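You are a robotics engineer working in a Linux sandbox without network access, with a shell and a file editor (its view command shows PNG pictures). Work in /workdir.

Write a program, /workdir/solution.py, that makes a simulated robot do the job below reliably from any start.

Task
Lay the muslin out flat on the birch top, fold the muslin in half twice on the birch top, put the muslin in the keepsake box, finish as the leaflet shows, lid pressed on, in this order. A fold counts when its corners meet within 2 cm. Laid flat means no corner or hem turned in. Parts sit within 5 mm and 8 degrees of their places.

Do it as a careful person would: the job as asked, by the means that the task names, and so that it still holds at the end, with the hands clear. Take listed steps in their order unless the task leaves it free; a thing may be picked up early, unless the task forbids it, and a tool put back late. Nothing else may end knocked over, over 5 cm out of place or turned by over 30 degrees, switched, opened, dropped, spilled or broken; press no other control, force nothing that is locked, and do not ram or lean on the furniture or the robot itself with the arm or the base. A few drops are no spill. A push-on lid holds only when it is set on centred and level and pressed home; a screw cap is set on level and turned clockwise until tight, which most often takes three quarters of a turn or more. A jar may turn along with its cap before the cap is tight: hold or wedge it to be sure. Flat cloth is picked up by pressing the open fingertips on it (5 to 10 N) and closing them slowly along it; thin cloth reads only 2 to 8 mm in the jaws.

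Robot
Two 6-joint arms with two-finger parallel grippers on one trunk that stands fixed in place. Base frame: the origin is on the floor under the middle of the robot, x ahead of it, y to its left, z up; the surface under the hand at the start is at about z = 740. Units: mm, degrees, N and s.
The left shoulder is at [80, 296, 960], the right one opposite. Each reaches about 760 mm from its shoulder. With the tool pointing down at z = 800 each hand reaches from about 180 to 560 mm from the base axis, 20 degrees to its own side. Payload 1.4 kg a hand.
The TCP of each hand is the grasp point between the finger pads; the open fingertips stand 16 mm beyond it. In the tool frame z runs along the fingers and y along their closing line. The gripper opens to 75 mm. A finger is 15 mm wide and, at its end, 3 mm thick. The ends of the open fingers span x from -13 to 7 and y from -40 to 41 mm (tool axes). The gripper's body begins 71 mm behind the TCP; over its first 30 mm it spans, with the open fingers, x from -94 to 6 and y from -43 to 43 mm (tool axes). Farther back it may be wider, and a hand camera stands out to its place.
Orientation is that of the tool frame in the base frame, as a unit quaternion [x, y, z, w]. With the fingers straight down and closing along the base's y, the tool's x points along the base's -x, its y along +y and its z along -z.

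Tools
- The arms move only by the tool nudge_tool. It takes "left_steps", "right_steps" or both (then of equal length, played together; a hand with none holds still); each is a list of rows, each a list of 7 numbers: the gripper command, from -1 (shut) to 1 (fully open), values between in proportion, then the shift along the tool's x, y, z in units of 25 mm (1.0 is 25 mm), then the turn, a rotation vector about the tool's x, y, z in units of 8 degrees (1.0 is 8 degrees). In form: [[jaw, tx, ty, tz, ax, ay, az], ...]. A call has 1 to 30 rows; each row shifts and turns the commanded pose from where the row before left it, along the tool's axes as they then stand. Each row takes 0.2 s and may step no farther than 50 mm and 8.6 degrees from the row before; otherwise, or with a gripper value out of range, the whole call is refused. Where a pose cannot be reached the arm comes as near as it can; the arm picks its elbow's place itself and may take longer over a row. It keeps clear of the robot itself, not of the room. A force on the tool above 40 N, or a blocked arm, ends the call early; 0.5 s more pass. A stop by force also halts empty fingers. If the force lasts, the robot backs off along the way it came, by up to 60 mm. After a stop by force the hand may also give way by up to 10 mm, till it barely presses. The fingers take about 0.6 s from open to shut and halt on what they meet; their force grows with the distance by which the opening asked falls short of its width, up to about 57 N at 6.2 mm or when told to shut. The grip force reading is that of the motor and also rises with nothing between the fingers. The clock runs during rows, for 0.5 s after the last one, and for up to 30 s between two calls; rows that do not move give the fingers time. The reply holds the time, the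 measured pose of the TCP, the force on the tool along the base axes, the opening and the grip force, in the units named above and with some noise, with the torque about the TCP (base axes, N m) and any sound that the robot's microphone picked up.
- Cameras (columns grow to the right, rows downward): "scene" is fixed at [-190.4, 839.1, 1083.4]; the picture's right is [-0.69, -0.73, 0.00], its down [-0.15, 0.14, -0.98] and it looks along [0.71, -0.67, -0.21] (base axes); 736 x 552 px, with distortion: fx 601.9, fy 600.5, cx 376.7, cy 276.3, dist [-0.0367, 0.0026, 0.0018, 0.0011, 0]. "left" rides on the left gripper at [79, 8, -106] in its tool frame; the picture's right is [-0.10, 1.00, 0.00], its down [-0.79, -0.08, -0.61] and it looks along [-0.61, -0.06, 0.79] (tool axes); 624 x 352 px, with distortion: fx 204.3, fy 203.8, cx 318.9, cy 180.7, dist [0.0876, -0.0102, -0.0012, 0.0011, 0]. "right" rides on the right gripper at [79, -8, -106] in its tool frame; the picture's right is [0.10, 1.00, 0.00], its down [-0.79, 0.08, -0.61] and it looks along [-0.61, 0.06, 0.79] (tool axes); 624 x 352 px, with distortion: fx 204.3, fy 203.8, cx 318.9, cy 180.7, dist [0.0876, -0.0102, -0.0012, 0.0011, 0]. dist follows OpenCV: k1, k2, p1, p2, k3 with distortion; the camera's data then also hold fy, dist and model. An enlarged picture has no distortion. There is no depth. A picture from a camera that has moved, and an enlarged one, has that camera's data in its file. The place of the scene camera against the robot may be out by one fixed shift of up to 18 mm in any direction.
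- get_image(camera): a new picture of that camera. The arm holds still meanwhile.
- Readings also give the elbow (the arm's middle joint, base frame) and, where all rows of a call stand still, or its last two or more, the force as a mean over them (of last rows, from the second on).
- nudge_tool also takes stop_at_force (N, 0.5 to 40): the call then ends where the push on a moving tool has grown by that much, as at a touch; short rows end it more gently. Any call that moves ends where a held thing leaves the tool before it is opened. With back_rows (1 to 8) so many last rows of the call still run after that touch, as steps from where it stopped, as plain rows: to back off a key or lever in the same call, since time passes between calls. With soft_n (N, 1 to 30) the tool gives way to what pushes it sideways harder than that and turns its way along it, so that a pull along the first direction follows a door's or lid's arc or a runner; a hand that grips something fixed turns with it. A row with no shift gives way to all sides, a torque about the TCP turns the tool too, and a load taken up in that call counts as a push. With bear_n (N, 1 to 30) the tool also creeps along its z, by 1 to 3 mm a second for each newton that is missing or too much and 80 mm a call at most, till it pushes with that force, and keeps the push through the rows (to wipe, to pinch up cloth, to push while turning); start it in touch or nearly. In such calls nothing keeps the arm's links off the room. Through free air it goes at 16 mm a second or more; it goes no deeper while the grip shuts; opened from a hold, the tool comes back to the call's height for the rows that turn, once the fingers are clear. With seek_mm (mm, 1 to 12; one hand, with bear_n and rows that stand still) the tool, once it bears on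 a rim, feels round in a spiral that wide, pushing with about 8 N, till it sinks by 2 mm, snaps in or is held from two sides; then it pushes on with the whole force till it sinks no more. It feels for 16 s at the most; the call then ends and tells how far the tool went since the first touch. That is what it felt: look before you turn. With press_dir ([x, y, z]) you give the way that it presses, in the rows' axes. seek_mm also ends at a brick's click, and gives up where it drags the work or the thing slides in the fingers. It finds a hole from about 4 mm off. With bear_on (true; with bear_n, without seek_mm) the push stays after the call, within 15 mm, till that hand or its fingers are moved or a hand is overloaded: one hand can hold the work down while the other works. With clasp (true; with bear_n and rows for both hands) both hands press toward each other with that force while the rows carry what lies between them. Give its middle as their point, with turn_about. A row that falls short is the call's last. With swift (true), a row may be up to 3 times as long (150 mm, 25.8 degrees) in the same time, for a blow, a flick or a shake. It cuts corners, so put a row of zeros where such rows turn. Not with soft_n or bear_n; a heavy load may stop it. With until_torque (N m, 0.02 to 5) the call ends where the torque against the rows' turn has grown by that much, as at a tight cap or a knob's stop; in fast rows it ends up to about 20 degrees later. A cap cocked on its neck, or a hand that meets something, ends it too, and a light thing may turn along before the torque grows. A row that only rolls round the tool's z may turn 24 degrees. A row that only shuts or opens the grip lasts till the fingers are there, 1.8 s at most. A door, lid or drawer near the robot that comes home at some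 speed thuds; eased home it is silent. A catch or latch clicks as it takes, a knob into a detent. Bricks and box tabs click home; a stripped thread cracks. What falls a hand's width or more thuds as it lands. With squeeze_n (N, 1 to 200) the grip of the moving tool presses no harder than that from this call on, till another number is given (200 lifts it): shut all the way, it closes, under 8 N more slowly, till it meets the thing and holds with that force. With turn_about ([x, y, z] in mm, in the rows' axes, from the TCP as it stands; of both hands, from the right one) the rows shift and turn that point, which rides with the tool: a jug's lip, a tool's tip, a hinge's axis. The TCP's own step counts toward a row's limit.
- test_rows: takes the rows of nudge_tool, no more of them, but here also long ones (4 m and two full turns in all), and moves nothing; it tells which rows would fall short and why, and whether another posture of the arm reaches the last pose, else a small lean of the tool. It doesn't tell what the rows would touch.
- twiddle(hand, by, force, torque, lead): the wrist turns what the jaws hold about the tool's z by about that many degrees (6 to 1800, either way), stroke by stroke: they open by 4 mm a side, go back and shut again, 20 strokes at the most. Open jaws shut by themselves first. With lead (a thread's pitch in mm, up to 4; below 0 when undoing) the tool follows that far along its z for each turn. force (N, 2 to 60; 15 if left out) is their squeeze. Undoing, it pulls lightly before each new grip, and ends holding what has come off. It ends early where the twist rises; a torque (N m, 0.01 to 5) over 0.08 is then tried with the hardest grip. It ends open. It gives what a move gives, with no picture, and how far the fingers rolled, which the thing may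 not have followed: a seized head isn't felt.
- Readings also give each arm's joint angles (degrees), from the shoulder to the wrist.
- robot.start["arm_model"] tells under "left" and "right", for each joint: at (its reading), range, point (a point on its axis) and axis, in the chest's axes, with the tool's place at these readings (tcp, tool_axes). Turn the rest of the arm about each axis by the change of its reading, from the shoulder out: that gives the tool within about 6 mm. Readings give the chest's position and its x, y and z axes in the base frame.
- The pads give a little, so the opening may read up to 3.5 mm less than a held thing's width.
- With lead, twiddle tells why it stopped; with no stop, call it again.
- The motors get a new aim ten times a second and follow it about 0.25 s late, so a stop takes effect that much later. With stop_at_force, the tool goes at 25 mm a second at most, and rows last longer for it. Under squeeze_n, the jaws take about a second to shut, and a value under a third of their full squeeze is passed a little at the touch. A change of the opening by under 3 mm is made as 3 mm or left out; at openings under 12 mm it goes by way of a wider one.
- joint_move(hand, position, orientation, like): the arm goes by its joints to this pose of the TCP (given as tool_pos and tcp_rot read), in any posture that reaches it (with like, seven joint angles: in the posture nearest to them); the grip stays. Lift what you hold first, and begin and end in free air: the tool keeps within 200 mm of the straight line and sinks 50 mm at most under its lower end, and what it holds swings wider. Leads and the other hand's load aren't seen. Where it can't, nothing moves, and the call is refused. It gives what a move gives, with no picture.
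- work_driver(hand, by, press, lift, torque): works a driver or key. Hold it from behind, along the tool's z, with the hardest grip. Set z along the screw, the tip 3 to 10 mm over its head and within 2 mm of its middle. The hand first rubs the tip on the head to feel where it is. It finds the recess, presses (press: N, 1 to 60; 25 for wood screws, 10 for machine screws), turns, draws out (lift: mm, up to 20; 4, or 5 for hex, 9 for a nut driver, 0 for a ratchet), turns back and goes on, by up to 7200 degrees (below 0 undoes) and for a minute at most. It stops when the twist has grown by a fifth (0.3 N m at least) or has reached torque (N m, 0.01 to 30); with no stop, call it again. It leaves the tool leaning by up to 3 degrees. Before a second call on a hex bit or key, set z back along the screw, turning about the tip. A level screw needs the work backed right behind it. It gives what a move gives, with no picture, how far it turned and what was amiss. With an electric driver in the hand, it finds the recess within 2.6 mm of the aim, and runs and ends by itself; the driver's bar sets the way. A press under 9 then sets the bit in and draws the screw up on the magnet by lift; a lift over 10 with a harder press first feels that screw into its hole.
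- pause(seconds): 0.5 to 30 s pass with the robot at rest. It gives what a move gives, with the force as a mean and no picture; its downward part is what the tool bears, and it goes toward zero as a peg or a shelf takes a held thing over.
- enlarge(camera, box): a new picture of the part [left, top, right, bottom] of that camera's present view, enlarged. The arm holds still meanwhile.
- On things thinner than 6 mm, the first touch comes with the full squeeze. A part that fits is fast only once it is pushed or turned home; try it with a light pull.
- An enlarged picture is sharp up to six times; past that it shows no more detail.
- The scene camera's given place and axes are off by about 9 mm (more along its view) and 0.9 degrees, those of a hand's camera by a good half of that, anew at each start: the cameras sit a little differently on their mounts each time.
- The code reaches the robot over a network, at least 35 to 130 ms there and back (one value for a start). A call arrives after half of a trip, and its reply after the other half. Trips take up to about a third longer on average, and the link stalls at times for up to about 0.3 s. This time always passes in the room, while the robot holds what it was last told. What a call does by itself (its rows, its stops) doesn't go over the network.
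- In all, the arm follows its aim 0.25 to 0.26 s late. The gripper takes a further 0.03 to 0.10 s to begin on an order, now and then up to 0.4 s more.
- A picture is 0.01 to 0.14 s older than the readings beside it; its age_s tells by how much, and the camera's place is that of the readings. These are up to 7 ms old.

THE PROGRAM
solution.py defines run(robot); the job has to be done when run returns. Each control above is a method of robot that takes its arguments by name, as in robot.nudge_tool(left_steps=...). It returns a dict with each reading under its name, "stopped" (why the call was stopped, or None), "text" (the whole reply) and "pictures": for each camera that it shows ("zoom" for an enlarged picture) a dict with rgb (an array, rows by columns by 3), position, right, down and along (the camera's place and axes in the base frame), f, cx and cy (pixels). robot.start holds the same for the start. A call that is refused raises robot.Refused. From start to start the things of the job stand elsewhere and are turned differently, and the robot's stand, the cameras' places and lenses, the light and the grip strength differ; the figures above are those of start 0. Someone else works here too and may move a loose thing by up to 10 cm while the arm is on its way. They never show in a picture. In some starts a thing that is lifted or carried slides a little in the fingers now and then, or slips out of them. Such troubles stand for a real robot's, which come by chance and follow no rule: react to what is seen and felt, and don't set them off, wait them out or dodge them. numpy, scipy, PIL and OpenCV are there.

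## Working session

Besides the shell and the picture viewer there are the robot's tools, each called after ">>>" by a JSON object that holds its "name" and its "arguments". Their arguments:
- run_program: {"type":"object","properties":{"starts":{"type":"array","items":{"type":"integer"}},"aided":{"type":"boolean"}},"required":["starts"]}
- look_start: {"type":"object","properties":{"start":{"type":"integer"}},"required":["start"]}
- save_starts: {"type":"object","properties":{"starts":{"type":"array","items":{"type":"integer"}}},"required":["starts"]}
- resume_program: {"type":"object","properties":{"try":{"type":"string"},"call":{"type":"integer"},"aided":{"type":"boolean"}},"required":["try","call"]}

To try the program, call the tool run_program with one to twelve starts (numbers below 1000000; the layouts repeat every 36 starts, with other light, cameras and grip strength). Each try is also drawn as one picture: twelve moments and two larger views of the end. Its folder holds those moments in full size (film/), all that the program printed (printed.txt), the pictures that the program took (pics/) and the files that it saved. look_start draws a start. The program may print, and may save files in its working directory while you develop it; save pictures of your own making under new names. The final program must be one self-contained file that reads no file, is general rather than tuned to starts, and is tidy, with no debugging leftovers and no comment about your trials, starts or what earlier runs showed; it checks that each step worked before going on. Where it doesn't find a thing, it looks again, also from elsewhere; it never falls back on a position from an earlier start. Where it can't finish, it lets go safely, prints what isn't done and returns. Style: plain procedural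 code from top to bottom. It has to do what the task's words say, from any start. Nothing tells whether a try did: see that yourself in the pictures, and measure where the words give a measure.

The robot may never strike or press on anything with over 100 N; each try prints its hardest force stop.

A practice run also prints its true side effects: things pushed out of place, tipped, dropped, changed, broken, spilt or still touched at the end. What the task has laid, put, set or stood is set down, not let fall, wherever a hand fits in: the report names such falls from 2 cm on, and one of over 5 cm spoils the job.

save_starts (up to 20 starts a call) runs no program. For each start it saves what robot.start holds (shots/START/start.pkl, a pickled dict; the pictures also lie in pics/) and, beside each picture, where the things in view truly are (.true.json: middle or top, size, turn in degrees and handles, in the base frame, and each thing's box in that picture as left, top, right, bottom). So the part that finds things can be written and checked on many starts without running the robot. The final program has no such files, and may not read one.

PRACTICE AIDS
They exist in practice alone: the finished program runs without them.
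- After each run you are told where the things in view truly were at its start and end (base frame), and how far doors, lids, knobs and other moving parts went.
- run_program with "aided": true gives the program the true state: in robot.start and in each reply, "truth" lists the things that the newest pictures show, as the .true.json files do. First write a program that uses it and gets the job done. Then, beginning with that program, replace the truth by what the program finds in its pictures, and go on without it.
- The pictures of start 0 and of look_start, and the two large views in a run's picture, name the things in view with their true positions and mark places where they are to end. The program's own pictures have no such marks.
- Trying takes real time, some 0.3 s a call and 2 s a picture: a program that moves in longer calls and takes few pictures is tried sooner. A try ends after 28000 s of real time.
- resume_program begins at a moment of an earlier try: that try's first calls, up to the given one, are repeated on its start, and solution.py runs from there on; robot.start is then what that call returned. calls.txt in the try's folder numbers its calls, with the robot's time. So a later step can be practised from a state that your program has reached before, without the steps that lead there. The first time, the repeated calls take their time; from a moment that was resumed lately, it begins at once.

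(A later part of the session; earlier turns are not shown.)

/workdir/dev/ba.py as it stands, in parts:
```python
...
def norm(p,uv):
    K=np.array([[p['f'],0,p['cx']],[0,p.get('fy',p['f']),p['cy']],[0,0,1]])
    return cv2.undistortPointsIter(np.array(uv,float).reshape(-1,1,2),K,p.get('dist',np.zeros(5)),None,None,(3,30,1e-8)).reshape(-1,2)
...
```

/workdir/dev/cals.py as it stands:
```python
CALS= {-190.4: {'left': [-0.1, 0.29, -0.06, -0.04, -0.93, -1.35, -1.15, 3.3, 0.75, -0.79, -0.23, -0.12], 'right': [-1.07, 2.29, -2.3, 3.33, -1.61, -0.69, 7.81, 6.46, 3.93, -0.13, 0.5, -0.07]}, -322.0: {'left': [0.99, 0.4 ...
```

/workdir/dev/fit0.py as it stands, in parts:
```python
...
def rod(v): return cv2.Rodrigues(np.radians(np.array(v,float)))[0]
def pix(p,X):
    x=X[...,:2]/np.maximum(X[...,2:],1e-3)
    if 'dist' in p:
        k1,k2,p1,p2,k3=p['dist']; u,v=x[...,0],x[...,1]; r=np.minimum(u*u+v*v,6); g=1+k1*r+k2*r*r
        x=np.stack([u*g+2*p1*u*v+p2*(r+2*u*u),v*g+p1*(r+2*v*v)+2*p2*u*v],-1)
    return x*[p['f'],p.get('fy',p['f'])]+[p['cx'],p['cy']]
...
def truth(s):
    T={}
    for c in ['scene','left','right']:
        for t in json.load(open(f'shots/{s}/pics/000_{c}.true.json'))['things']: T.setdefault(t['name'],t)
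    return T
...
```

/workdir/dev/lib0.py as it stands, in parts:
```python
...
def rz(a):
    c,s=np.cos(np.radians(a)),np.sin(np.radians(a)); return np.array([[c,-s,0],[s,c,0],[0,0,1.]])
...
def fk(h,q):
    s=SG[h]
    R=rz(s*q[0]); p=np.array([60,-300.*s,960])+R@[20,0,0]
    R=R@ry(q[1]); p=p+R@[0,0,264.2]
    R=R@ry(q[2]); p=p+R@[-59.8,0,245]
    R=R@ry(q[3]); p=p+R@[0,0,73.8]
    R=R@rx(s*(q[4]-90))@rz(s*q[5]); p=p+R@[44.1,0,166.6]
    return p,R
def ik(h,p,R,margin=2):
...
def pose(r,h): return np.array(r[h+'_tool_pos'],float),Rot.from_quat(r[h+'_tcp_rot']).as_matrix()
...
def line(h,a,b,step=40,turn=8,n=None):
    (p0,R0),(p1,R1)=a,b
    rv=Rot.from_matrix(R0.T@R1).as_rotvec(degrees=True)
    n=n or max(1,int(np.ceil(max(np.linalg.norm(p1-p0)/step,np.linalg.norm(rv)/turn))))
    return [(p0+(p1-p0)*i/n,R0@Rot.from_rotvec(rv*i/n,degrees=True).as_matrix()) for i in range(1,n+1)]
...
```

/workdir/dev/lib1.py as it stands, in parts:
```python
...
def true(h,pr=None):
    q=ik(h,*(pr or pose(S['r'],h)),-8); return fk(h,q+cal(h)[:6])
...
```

View /workdir/dev/a.png

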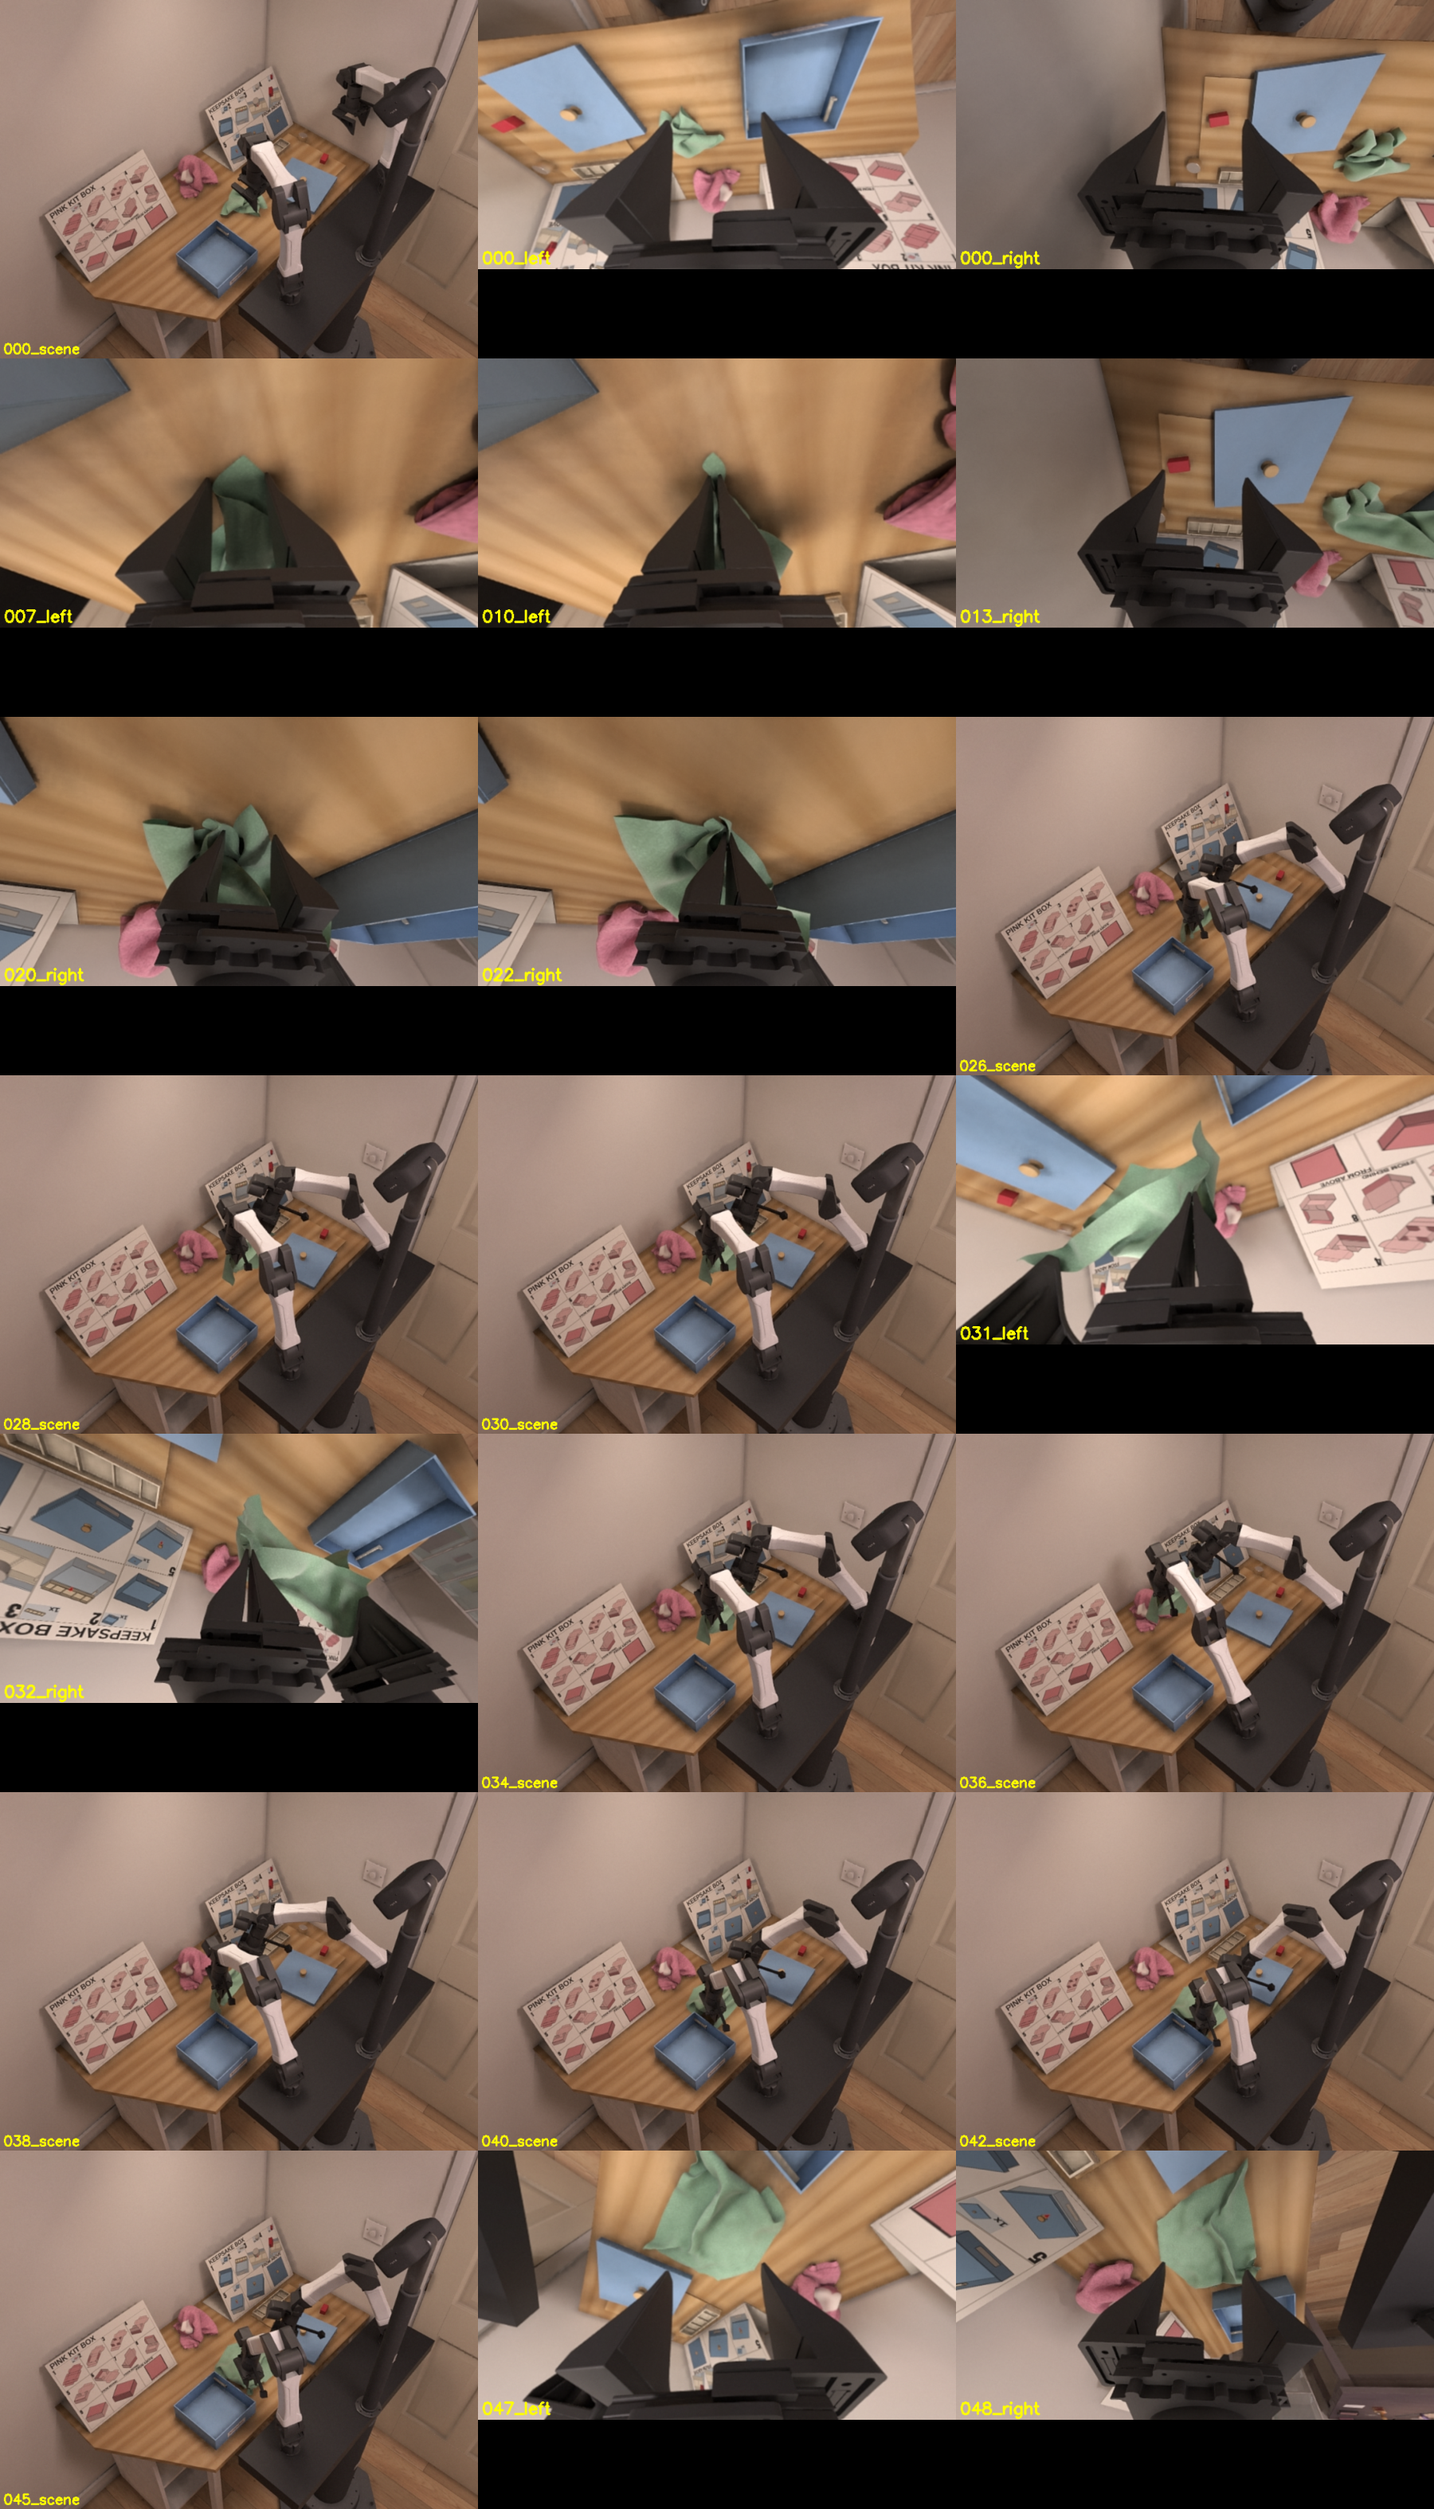

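```bash
cd /workdir; ls runs/009_start29/pics | tail -6; python3 - <<'E'
import cv2,glob,numpy as np
f=['runs/009_start22/pics/047_left.png','runs/009_start22/pics/048_right.png']+sorted(glob.glob('runs/009_start29/pics/*.png'))[-2:]
im=[cv2.resize(cv2.imread(x)[:220,170:470],None,fx=2,fy=2,interpolation=cv2.INTER_CUBIC) for x in f]
cv2.imwrite('dev/a.png',np.vstack([np.hstack(im[:2]),np.hstack(im[2:])]))
E
grep -v '^  ' runs/009_start29/out.txt | cut -c1-160
```

```text
056_scene.json
056_scene.png
058_left.json
058_left.png
059_right.json
059_right.png
pre 1.4 [[389, 49, 745], [432, -26, 741], [535, 10, 741], [506, 140, 741]] 0.24 {'centre': [473.0, 27.0, 759.0], 'top_z': 807.0}
yaw -106.27967320213052
pre 19.0 [[387, 47, 744], [432, -26, 741], [535, 10, 741], [501, 150, 741]] 0.25 {'centre': [473.0, 28.0, 758.0], 'top_z': 804.0}
yaw -102.92599912470595
pre 31.4 [[383, 14, 746], [467, -16, 741], [552, 66, 742], [417, 151, 811]] 0.23 {'centre': [463.0, 71.0, 770.0], 'top_z': 854.0}
yaw 30
two 420 860 85 43.1 [[399, -16, 836], [478, -18, 741], [549, 88, 745], [408, 152, 822]] 0.26 {'centre': [463.0, 63.0, 790.0], 'top_z': 859.0}
two 420 1010 95 45.0 [[406, -25, 993], [424, 3, 786], [489, 165, 803], [409, 158, 978]] 0.19 {'centre': [455.0, 80.0, 909.0], 'top_z': 1015.0}
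two 420 1010 103 46.1 [[402, -36, 997], [436, -34, 787], [489, 158, 799], [409, 164, 976]] 0.18 {'centre': [451.0, 74.0, 911.0], 'top_z': 1013.0}
two 420 1010 110 47.5 [[403, -41, 988], [438, -23, 776], [495, 164, 800], [407, 169, 975]] 0.16 {'centre': [450.0, 79.0, 907.0], 'top_z': 1010.0}
two 560 1000 103 49.4 [[541, -34, 984], [555, -37, 799], [619, 165, 803], [551, 155, 971]] 0.15 {'centre': [585.0, 68.0, 916.0], 'top_z': 1018.0}
two 480 880 103 51.6 [[468, -39, 875], [554, -50, 741], [581, 187, 745], [469, 167, 844]] 0.3 {'centre': [528.0, 72.0, 805.0], 'top_z': 893.0}
two 400 800 103 53.5 [[382, -42, 779], [559, -45, 741], [586, 186, 745], [389, 166, 765]] 0.54 {'centre': [487.0, 73.0, 759.0], 'top_z': 803.0}
two 340 762 103 55.2 [[335, -37, 754], [548, -43, 741], [567, 201, 745], [340, 177, 742]] 0.68 {'centre': [453.0, 76.0, 749.0], 'top_z': 772.0}
two 330 830 110 58.3 [[334, -49, 752], [548, -43, 741], [567, 201, 746], [340, 177, 751]] 0.71 {'centre': [452.0, 76.0, 747.0], 'top_z': 772.0}
end 60.6 [[334, -49, 752], [548, -43, 741], [567, 201, 746], [340, 177, 751]] 0.71 {'centre': [452.0, 76.0, 747.0], 'top_z': 772.0}
```

View /workdir/dev/a.png

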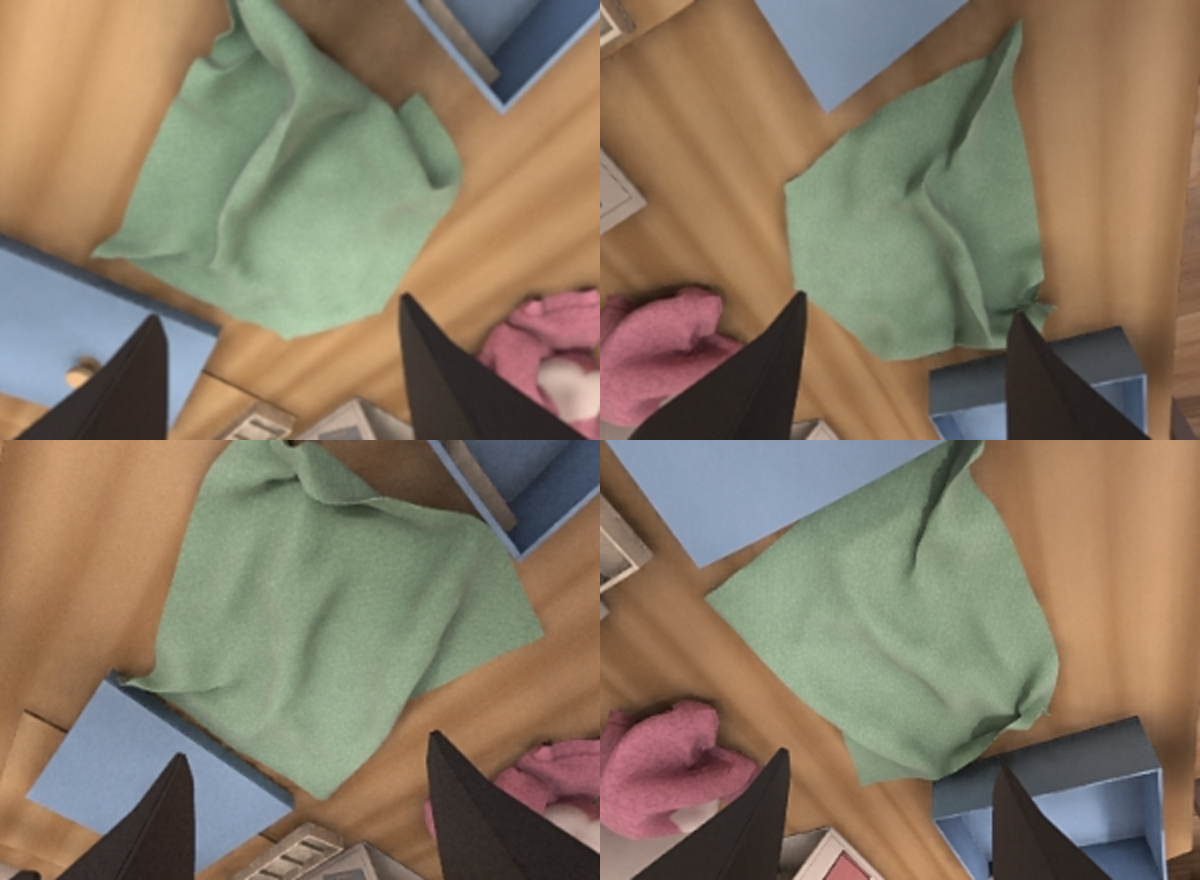

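```bash
cd /workdir; cat dev/ba.py | head -50; python3 - <<'E'
import json
for s in (0,22):
  for c in ['left','scene']:
    for t in json.load(open(f'shots/{s}/pics/000_{c}.true.json'))['things']:
        if s==0 or t['name']=='muslin': print(t)
E
```

```text
import sys,pickle,numpy as np,cv2
sys.path.insert(0,'/workdir/dev')
from lib0 import *
from scipy.optimize import least_squares
from scipy.sparse import lil_matrix
def views(run):
    V=[]
    for n,k,e,t in pickle.load(open(run+'/log.pkl','rb')):
        if n=='get_image':
            h=k['camera']; p=e['pictures'][h]; r=e['reading']
            V.append(dict(h=h,im=cv2.imdecode(e['img'][h],1),p=p,r=r,q=np.delete(r[h+'_joint angles'],2),C=p['position'],R=np.array([p['right'],p['down'],p['along']]).T))
    return V
def norm(p,uv):
    K=np.array([[p['f'],0,p['cx']],[0,p.get('fy',p['f']),p['cy']],[0,0,1]])
    return cv2.undistortPointsIter(np.array(uv,float).reshape(-1,1,2),K,p.get('dist',np.zeros(5)),None,None,(3,30,1e-8)).reshape(-1,2)
def tracks(V):
    sift=cv2.SIFT_create(contrastThreshold=0.015)
    for h in SG:
        st=np.array([cv2.cvtColor(v['im'],cv2.COLOR_BGR2GRAY) for v in V if v['h']==h])
        m=(np.median(st,0)<60).astype(np.uint8); m=1-cv2.dilate(m,np.ones((11,11)))
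        for v in V:
            if v['h']!=h: continue
            kp,d=sift.detectAndCompute(cv2.cvtColor(v['im'],cv2.COLOR_BGR2GRAY),m)
            v['uv']=np.array([k.pt for k in kp])-.25; v['d']=np.sqrt(d/d.sum(1,keepdims=True)); v['n']=norm(v['p'],v['uv'])
    M=[]
    bf=cv2.BFMatcher()
    for i,a in enumerate(V):
        for j,b in enumerate(V[:i]):
            m=np.array([(x.queryIdx,x.trainIdx) for x,y in bf.knnMatch(a['d'],b['d'],k=2) if x.distance<.72*y.distance])
            if len(m)<20: continue
            E,ok=cv2.findEssentialMat(a['n'][m[:,0]],b['n'][m[:,1]],np.eye(3),cv2.RANSAC,.999,.7/204)
            if ok is None or ok.sum()<18: continue
            M.append((i,j,m[ok.ravel()>0]))
    return M
if __name__=='__main__':
    for s in [0,22,26,29]:
        V=views(f'runs/006_start{s}'); M=tracks(V)
        print(s,len(V),len(M),sum(len(m[2]) for m in M),sum(V[i]['h']!=V[j]['h'] for i,j,m in M))
        pickle.dump((V,M),open(f'dev/ba{s}.pkl','wb'))
{'name': 'muslin', 'centre': [444.0, 51.0, 758.0], 'corners': [[455.0, 136.0, 743.0], [354.0, 88.0, 747.0], [417.0, -8.0, 752.0], [508.0, -1.0, 742.0]], 'top_z': 792.0, 'own_corners': [[354.0, 88.0, 747.0], [394.0, 5.0, 741.0], [508.0, -1.0, 742.0], [453.0, 124.0, 741.0]], 'lies_open': 0.21, 'box': [188, 115, 278, 197]}
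{'name': 'birch top', 'top': [536.0, -5.0, 740.0], 'size': [970.0, 612.0], 'yaw': -90.0}
{'name': 'keepsake box inside', 'top': [375.0, 315.0, 744.0], 'size': [200.0, 200.0], 'yaw': -90.0}
{'name': 'little tray', 'centre': [563.0, -230.0, 756.0], 'size': [199.0, 56.0, 20.0], 'yaw': -98.0, 'tilt': 0, 'foot_top_z': [746.0, 766.0], 'box': [62, 205, 181, 233]}
{'name': 'tooth tin', 'centre': [582.0, -390.0, 757.0], 'size': [41.0, 41.0, 25.0], 'yaw': 61.0, 'tilt': 16, 'foot_top_z': [738.0, 777.0], 'box': [41, 220, 78, 238]}
{'name': 'toy brick', 'centre': [463.0, -378.0, 758.0], 'size': [25.0, 45.0, 24.0], 'yaw': -91.0, 'tilt': 0, 'foot_top_z': [746.0, 770.0], 'box': [-19, 178, 33, 203]}
{'name': 'keepsake lid', 'centre': [376.0, -148.0, 769.0], 'size': [216.0, 216.0, 47.0], 'yaw': -102.0, 'tilt': 2, 'foot_top_z': [740.0, 797.0], 'box': [-34, 52, 189, 198]}
{'name': 'room light switch', 'centre': [300.0, -483.0, 1150.0], 'handles': [[300.0, -478.0, 1150.0]], 'moves': 'slides', 'axis': [0.0, -1.0, 0.0], 'now': -0.0, 'shut_open': [0.0, 4.0]}
{'name': 'keepsake box', 'centre': [375.0, 315.0, 775.0], 'size': [208.0, 208.0, 70.0], 'yaw': -90.0, 'tilt': 0, 'foot_top_z': [740.0, 810.0], 'box': [294, 13, 511, 194]}
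{'name': 'lid board', 'centre': [434.0, -245.0, 743.0], 'size': [270.0, 320.0, 6.0], 'yaw': -98.0, 'tilt': 0, 'foot_top_z': [740.0, 746.0], 'box': [-32, 97, 185, 229]}
{'name': 'muslin', 'centre': [444.0, 51.0, 758.0], 'corners': [[455.0, 136.0, 743.0], [354.0, 88.0, 747.0], [417.0, -8.0, 752.0], [508.0, -1.0, 742.0]], 'top_z': 792.0, 'own_corners': [[354.0, 88.0, 747.0], [394.0, 5.0, 741.0], [508.0, -1.0, 742.0], [453.0, 124.0, 741.0]], 'lies_open': 0.21, 'box': [416, 307, 499, 355]}
{'name': 'birch top', 'top': [536.0, -5.0, 740.0], 'size': [970.0, 612.0], 'yaw': -90.0}
{'name': 'keepsake box inside', 'top': [375.0, 315.0, 744.0], 'size': [200.0, 200.0], 'yaw': -90.0}
{'name': 'little tray', 'centre': [563.0, -230.0, 756.0], 'size': [199.0, 56.0, 20.0], 'yaw': -98.0, 'tilt': 0, 'foot_top_z': [746.0, 766.0], 'box': [451, 280, 531, 307]}
{'name': 'tooth tin', 'centre': [582.0, -390.0, 757.0], 'size': [41.0, 41.0, 25.0], 'yaw': 61.0, 'tilt': 16, 'foot_top_z': [738.0, 777.0], 'box': [515, 273, 533, 284]}
{'name': 'toy brick', 'centre': [463.0, -378.0, 758.0], 'size': [25.0, 45.0, 24.0], 'yaw': -91.0, 'tilt': 0, 'foot_top_z': [746.0, 770.0]}
{'name': 'keepsake lid', 'centre': [376.0, -148.0, 769.0], 'size': [216.0, 216.0, 47.0], 'yaw': -102.0, 'tilt': 2, 'foot_top_z': [740.0, 797.0], 'box': [468, 291, 573, 342]}
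{'name': 'room light switch', 'centre': [300.0, -483.0, 1150.0], 'handles': [[300.0, -478.0, 1150.0]], 'moves': 'slides', 'axis': [0.0, -1.0, 0.0], 'now': -0.0, 'shut_open': [0.0, 4.0], 'box': [666, 102, 681, 116]}
{'name': 'keepsake box', 'centre': [375.0, 315.0, 775.0], 'size': [208.0, 208.0, 70.0], 'yaw': -90.0, 'tilt': 0, 'foot_top_z': [740.0, 810.0], 'box': [267, 317, 481, 447]}
{'name': 'lid board', 'centre': [434.0, -245.0, 743.0], 'size': [270.0, 320.0, 6.0], 'yaw': -98.0, 'tilt': 0, 'foot_top_z': [740.0, 746.0], 'box': [447, 285, 603, 310]}
{'name': 'muslin', 'centre': [480.0, 44.0, 760.0], 'corners': [[518.0, 153.0, 749.0], [392.0, 55.0, 746.0], [412.0, -9.0, 750.0], [543.0, -6.0, 742.0]], 'top_z': 800.0, 'own_corners': [[392.0, 55.0, 746.0], [423.0, 11.0, 741.0], [543.0, -6.0, 742.0], [512.0, 146.0, 741.0]], 'lies_open': 0.23, 'box': [235, 137, 323, 207]}
{'name': 'muslin', 'centre': [480.0, 44.0, 760.0], 'corners': [[518.0, 153.0, 749.0], [392.0, 55.0, 746.0], [412.0, -9.0, 750.0], [543.0, -6.0, 742.0]], 'top_z': 800.0, 'own_corners': [[392.0, 55.0, 746.0], [423.0, 11.0, 741.0], [543.0, -6.0, 742.0], [512.0, 146.0, 741.0]], 'lies_open': 0.23, 'box': [339, 289, 412, 334]}
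```

```bash
cd /workdir; cat > dev/t1.py <<'E'
import sys; sys.path.insert(0,'/workdir/dev')
from fit0 import *
from cals import CALS
for run,key in (('runs/009_start22',-322.0),('runs/009_start29',120.2)):
    V=views2=[ (k,e) for n,k,e,t in pickle.load(open(run+'/log.pkl','rb')) if n=='get_image'][-2:]
    ims=[]
    for k,e in V:
        h=k['camera'];p=e['pictures'][h];a=np.array(CALS[key][h]);t0,Q0=pose(e['reading'],h);t,Q=fk(h,ik(h,t0,Q0,-9)+a[:6])
        C=t+Q@(Q0.T@(p['position']-t0)+a[6:9]); R=Q@Q0.T@np.array([p['right'],p['down'],p['along']]).T@rod(a[9:12])
        X,Y=np.meshgrid(np.arange(650,250,-1.),np.arange(260,-140,-1.),indexing='ij')
        uv=pix(p,(np.dstack([X,Y,X*0+743])-C)@R).astype(np.float32)
        im=cv2.remap(cv2.imdecode(e['img'][h],1),uv[...,0],uv[...,1],cv2.INTER_CUBIC); f=im.astype(float)
        m=(f[...,1]>f[...,2]*1.05)&(f[...,1]>f[...,0]*1.05); print(run,h,m.sum()); ims.append(im)
    o=np.hstack(ims) if key<0 else np.hstack([o]+ims)
cv2.imwrite('dev/a.png',o)
E
python3 dev/t1.py
```

```text
runs/009_start22 left 46065
runs/009_start22 right 47427
runs/009_start29 left 52123
runs/009_start29 right 56800
```

View /workdir/dev/a.png

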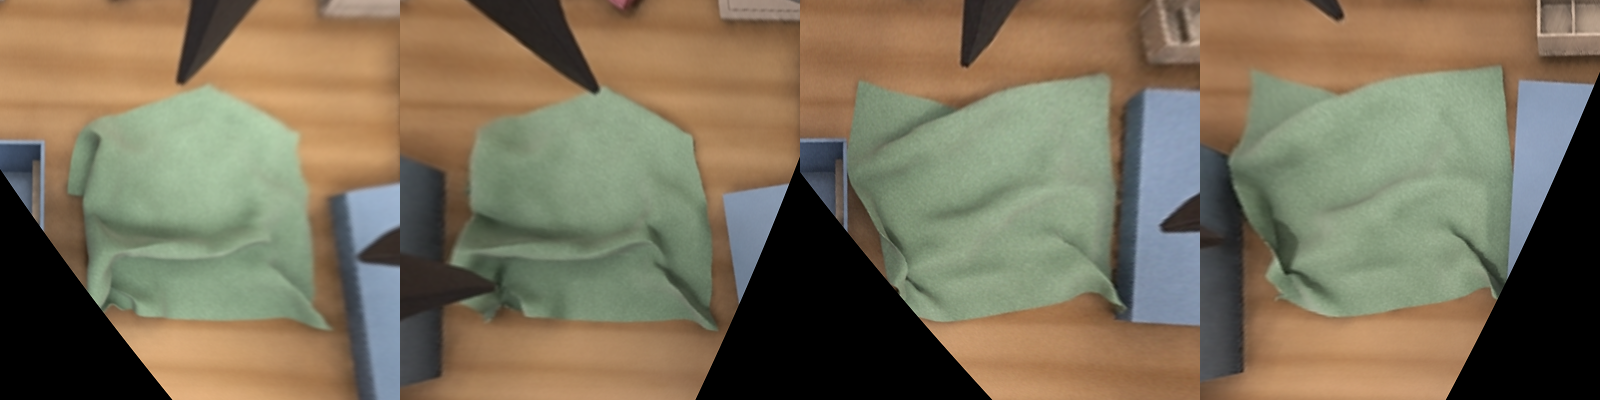

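```bash
cd /workdir; cat runs/009_start26/out.txt; cat > dev/t2.py <<'E'
import sys; sys.path.insert(0,'/workdir/dev')
from fit0 import *
from cals import CALS
L=pickle.load(open('runs/009_start26/log.pkl','rb')); T=truth(26)
for n in T: print(n,{k:v for k,v in T[n].items() if k in('centre','yaw','tilt','foot_top_z')})
Z=[]
for n,k,e,t in L:
    if n!='enlarge': continue
    h=k['camera'];p=e['pictures']['zoom'];a=np.array(CALS[-201.4][h]);t0,Q0=pose(e['reading'],h);t,Q=fk(h,ik(h,t0,Q0,-9)+a[:6])
    C=t+Q@(Q0.T@(p['position']-t0)+a[6:9]); R=Q@Q0.T@np.array([p['right'],p['down'],p['along']]).T@rod(a[9:12])
    Z.append(dict(im=cv2.imdecode(e['img']['zoom'],1),p=p,C=C,R=R)); print(C,p['f'])
pickle.dump(Z,open('dev/zooms26.pkl','wb'))
def rect(z,c,yaw,zz,w,h,s):
    U,V=np.meshgrid(np.arange(-w,w,1/s),np.arange(-h,h,1/s)); P=np.dstack([-V,-U,U*0])@rz(yaw).T+[c[0],c[1],zz]
    uv=pix(z['p'],(P-z['C'])@z['R']).astype(np.float32); im=cv2.remap(z['im'],uv[...,0],uv[...,1],cv2.INTER_CUBIC)
    for u in range(-w//10*10,w,10): cv2.line(im,(int((u+w)*s),0),(int((u+w)*s),8+8*(u%50==0)),(255,0,0))
    for u in range(-h//10*10,h,10): cv2.line(im,(0,int((u+h)*s)),(8+8*(u%50==0),int((u+h)*s)),(255,0,0))
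    return im
t=T['little tray']
cv2.imwrite('dev/a.png',np.vstack([rect(Z[i],t['centre'],t['yaw']+90,t['foot_top_z'][1],110,40,5) for i in (0,2)]))
E
python3 dev/t2.py
```

```text
[ 599. -212.  755.] (-90, 0, 210) [ 581.6 -239.5  857.7]
[ 599. -212.  755.] (-180, -40, 190) [ 530.3 -223.3  879.2]
[ 599. -212.  755.] (-100, 90, 220) [ 565.1 -193.3  885.1]
[ 599. -374.  757.] (-150, 60, 200) [ 553.  -334.5  877.6]
[ 502. -390.  758.] (-100, 60, 200) [ 490.1 -360.3  863.8]
[ 388. -153.  779.] (-130, 30, 190) [ 345.6 -107.1  870.9]
[440. 410. 785.] (-150, -150, 200) [384.7 304.  903.6]
[440. 220. 785.] (-150, 130, 200) [388.1 308.5 906.3]
[440. 410. 785.] (-90, -25, 230) [429.3 405.5 910.9]
[ 388. -153.  769.] (-60, 260, 140) [375.8 -12.4 877.4]
muslin {'centre': [486.0, 31.0, 763.0]}
birch top {'yaw': -90.0}
keepsake box inside {'yaw': -90.0}
little tray {'centre': [599.0, -212.0, 755.0], 'yaw': 87.0, 'tilt': 9, 'foot_top_z': [740.0, 770.0]}
tooth tin {'centre': [599.0, -374.0, 757.0], 'yaw': -76.0, 'tilt': 15, 'foot_top_z': [739.0, 776.0]}
toy brick {'centre': [502.0, -390.0, 758.0], 'yaw': -15.0, 'tilt': 0, 'foot_top_z': [746.0, 770.0]}
keepsake lid {'centre': [388.0, -153.0, 769.0], 'yaw': 66.0, 'tilt': 0, 'foot_top_z': [746.0, 793.0]}
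keepsake box {'centre': [375.0, 315.0, 775.0], 'yaw': -90.0, 'tilt': 0, 'foot_top_z': [740.0, 810.0]}
lid board {'centre': [433.0, -262.0, 743.0], 'yaw': -90.0, 'tilt': 0, 'foot_top_z': [740.0, 746.0]}
pink baby t-shirt {'centre': [741.0, 88.0, 770.0]}
[ 518.52 -194.03  960.  ] 539.6
[ 417.42 -236.72  930.75] 623.1
[ 508.55 -105.58  968.8 ] 620.7
[ 450.4  -299.85  938.48] 1338.3
[ 404.1 -317.2  939.6] 1202.2
[ 249.73 -125.34  956.15] 1511.9
[291.49 257.6  996.54] 1394.3
[291.85 364.23 996.79] 1353.8
[ 350.02  396.7  1027.07] 1201.3
[333.2  121.15 917.94] 1735.5
```

View /workdir/dev/a.png

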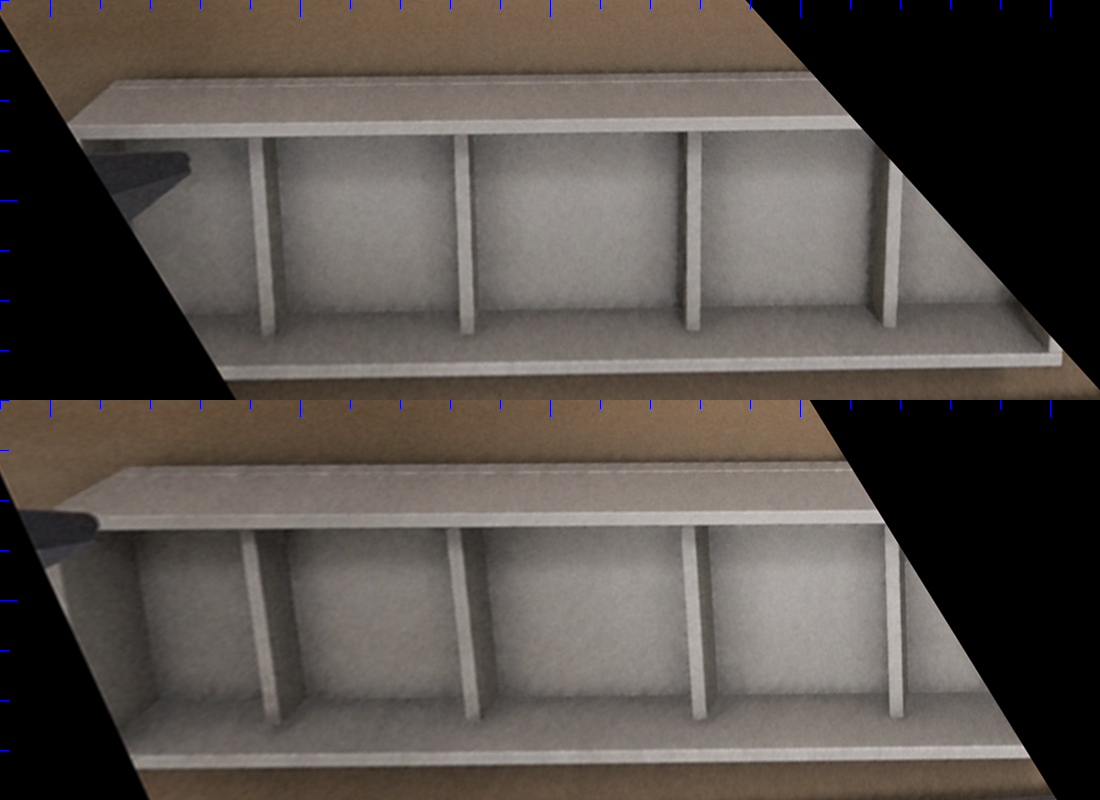

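```bash
cd /workdir; cat > dev/t3.py <<'E'
import sys; sys.path.insert(0,'/workdir/dev')
from fit0 import *
Z=pickle.load(open('dev/zooms26.pkl','rb'))
def rect(z,O,a,b,w,h,s=5):
    U,V=np.meshgrid(np.arange(0,w,1/s),np.arange(0,h,1/s)); P=np.array(O)+U[...,None]*a+V[...,None]*b
    uv=pix(z['p'],(P-z['C'])@z['R']).astype(np.float32); im=cv2.remap(z['im'],uv[...,0],uv[...,1],cv2.INTER_CUBIC)
    im=np.clip(im*1.4,0,255).astype(np.uint8)
    for u in range(0,w,10): cv2.line(im,(int(u*s),0),(int(u*s),8+8*(u%50==0)),(0,255,255))
    for u in range(0,h,10): cv2.line(im,(0,int(u*s)),(8+8*(u%50==0),int(u*s)),(0,255,255))
    return im
X,Y,ZZ=np.eye(3)
o=[rect(Z[6],(390,415,820),X,-ZZ,100,70),rect(Z[7],(390,215,820),X,-ZZ,100,70),rect(Z[8],(490,440,810),-Y,-X,100,70)]
def face(z,P,w=100,h=70):
    d=np.array(P)-z['C'];d[2]=0;d/=np.linalg.norm(d);a=np.cross(d,ZZ); return rect(z,np.array(P)-a*50+ZZ*35,a,-ZZ,w,h)
o+=[face(Z[5],(388,-153,775)),face(Z[9],(388,-153,775)),face(Z[3],(599,-374,755))]
cv2.imwrite('dev/a.png',np.vstack([np.hstack(o[:3]),np.hstack(o[3:])]))
E
python3 dev/t3.py
```

```text
(no output)
```

View /workdir/dev/a.png

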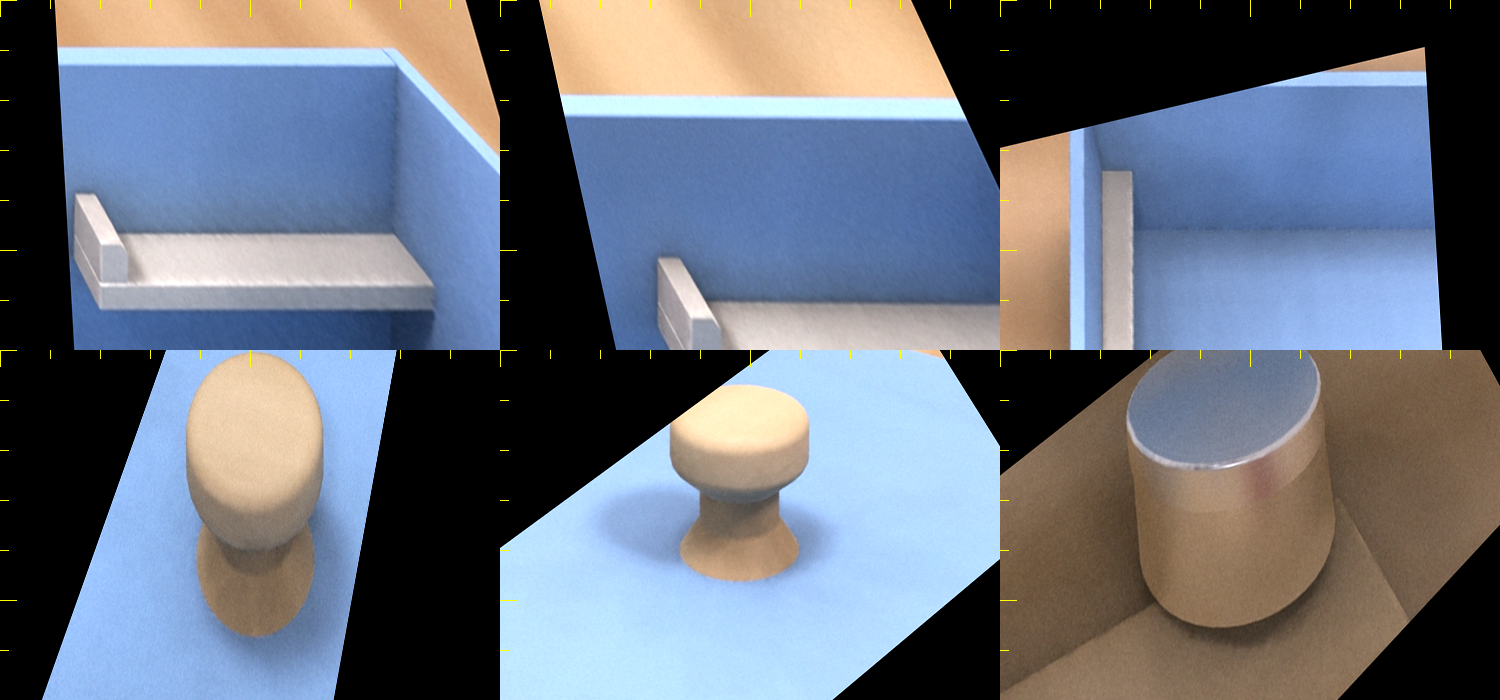

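```bash
cd /workdir
cat > dev/t4.py <<'E'
import pickle,numpy as np,cv2
np.set_printoptions(precision=3,suppress=True,linewidth=200)
import sys; sys.path.insert(0,'dev')
from lib0 import *
np.set_printoptions(precision=3,suppress=True,linewidth=200)
H=np.zeros((500,500));Cc=np.zeros((500,500,3));W=[]
for s in range(36):
    d=pickle.load(open(f'shots/{s}/start.pkl','rb'))
    for h in ('left','right'):
        p=d['pictures'][h]; f=cv2.GaussianBlur(p['rgb'].astype(np.float32),(0,0),.8); L=np.log(f+4)
        a,b=L[...,0]-L[...,1],L[...,2]-L[...,1]; m=(f.max(2)>60)&(b<-.2)&(a>.1)
        w=np.median(a[m]),np.median(b[m]); W.append((*w,np.median(f[m][:,1])))
        ok=f.max(2)>55; i=np.clip(((a-w[0])*250+250).astype(int),0,499)[ok]; j=np.clip(((b-w[1])*250+120).astype(int),0,499)[ok]
        np.add.at(H,(j,i),1); np.add.at(Cc,(j,i),f[ok])
        if s in(0,1,2,17):
            P,Q=pose(d,h); print(s,h,p['rgb'].shape,p['f'],p['cx'],p['cy'],p['dist'],Q.T@(p['position']-P),Q.T@p['along'],p['position'],p['along'],d['chest position'])
W=np.array(W);print(W.min(0),W.mean(0),W.max(0))
im=Cc/(H[...,None]+1e-9); im=im/(im.max(2,keepdims=True)+1e-9)*np.clip(np.log1p(H)/7,0,1)[...,None]*255
im=im.astype(np.uint8)[:,:,::-1].copy()
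for k in range(-4,7): cv2.line(im,(250+50*k,0),(250+50*k,6+494*(k==0)),(99,99,99));cv2.line(im,(0,120+50*k),(6+494*(k==0),120+50*k),(99,99,99))
cv2.imwrite('dev/a.png',cv2.resize(im,None,fx=1.5,fy=1.5))
E
python3 dev/t4.py
```

```text
0 left (352, 624, 3) 204.3 318.9 180.7 [ 0.088 -0.01  -0.001  0.001  0.   ] [  80.375    7.425 -106.493] [-0.61  -0.061  0.79 ] [ 238.6  240.7 1075.8] [ 0.613 -0.057 -0.788] [-0.1, 0.0, 959.9]
0 right (352, 624, 3) 204.3 318.9 180.7 [ 0.088 -0.01  -0.001  0.001  0.   ] [  79.466   -8.122 -107.65 ] [-0.609  0.059  0.791] [ 208.1 -429.6 1076.3] [ 0.602  0.051 -0.797] [-0.1, 0.0, 959.9]
1 left (352, 624, 3) 204.3 318.9 180.7 [ 0.088 -0.01  -0.001  0.001  0.   ] [  79.048    8.246 -106.294] [-0.609 -0.06   0.791] [ 262.5  205.7 1076. ] [ 0.608 -0.068 -0.791] [-0.0, 0.1, 960.1]
1 right (352, 624, 3) 204.3 318.9 180.7 [ 0.088 -0.01  -0.001  0.001  0.   ] [  79.547   -7.404 -106.931] [-0.609  0.059  0.791] [ 207.4 -430.  1100.2] [ 0.602  0.047 -0.797] [-0.0, 0.1, 960.1]
2 left (352, 624, 3) 204.3 318.9 180.7 [ 0.088 -0.01  -0.001  0.001  0.   ] [  78.879    7.878 -106.229] [-0.609 -0.058  0.791] [ 246.   233.5 1075.8] [ 0.614 -0.055 -0.787] [0.1, 0.0, 960.0]
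2 right (352, 624, 3) 204.3 318.9 180.7 [ 0.088 -0.01  -0.001  0.001  0.   ] [  79.544   -7.431 -106.899] [-0.61  0.06  0.79] [ 207.9 -431.6 1073.8] [ 0.604  0.051 -0.795] [0.1, 0.0, 960.0]
17 left (352, 624, 3) 204.3 318.9 180.7 [ 0.088 -0.01  -0.001  0.001  0.   ] [  79.95     8.63  -106.314] [-0.609 -0.059  0.791] [ 254.8  217.  1077. ] [ 0.608 -0.068 -0.791] [-0.1, -0.1, 959.8]
17 right (352, 624, 3) 204.3 318.9 180.7 [ 0.088 -0.01  -0.001  0.001  0.   ] [  79.767   -7.239 -107.641] [-0.609  0.059  0.791] [ 209.7 -424.7 1075.4] [ 0.601  0.05  -0.798] [-0.1, -0.1, 959.8]
[  0.158  -0.424 102.532] [  0.263  -0.306 126.146] [  0.389  -0.224 172.705]
```

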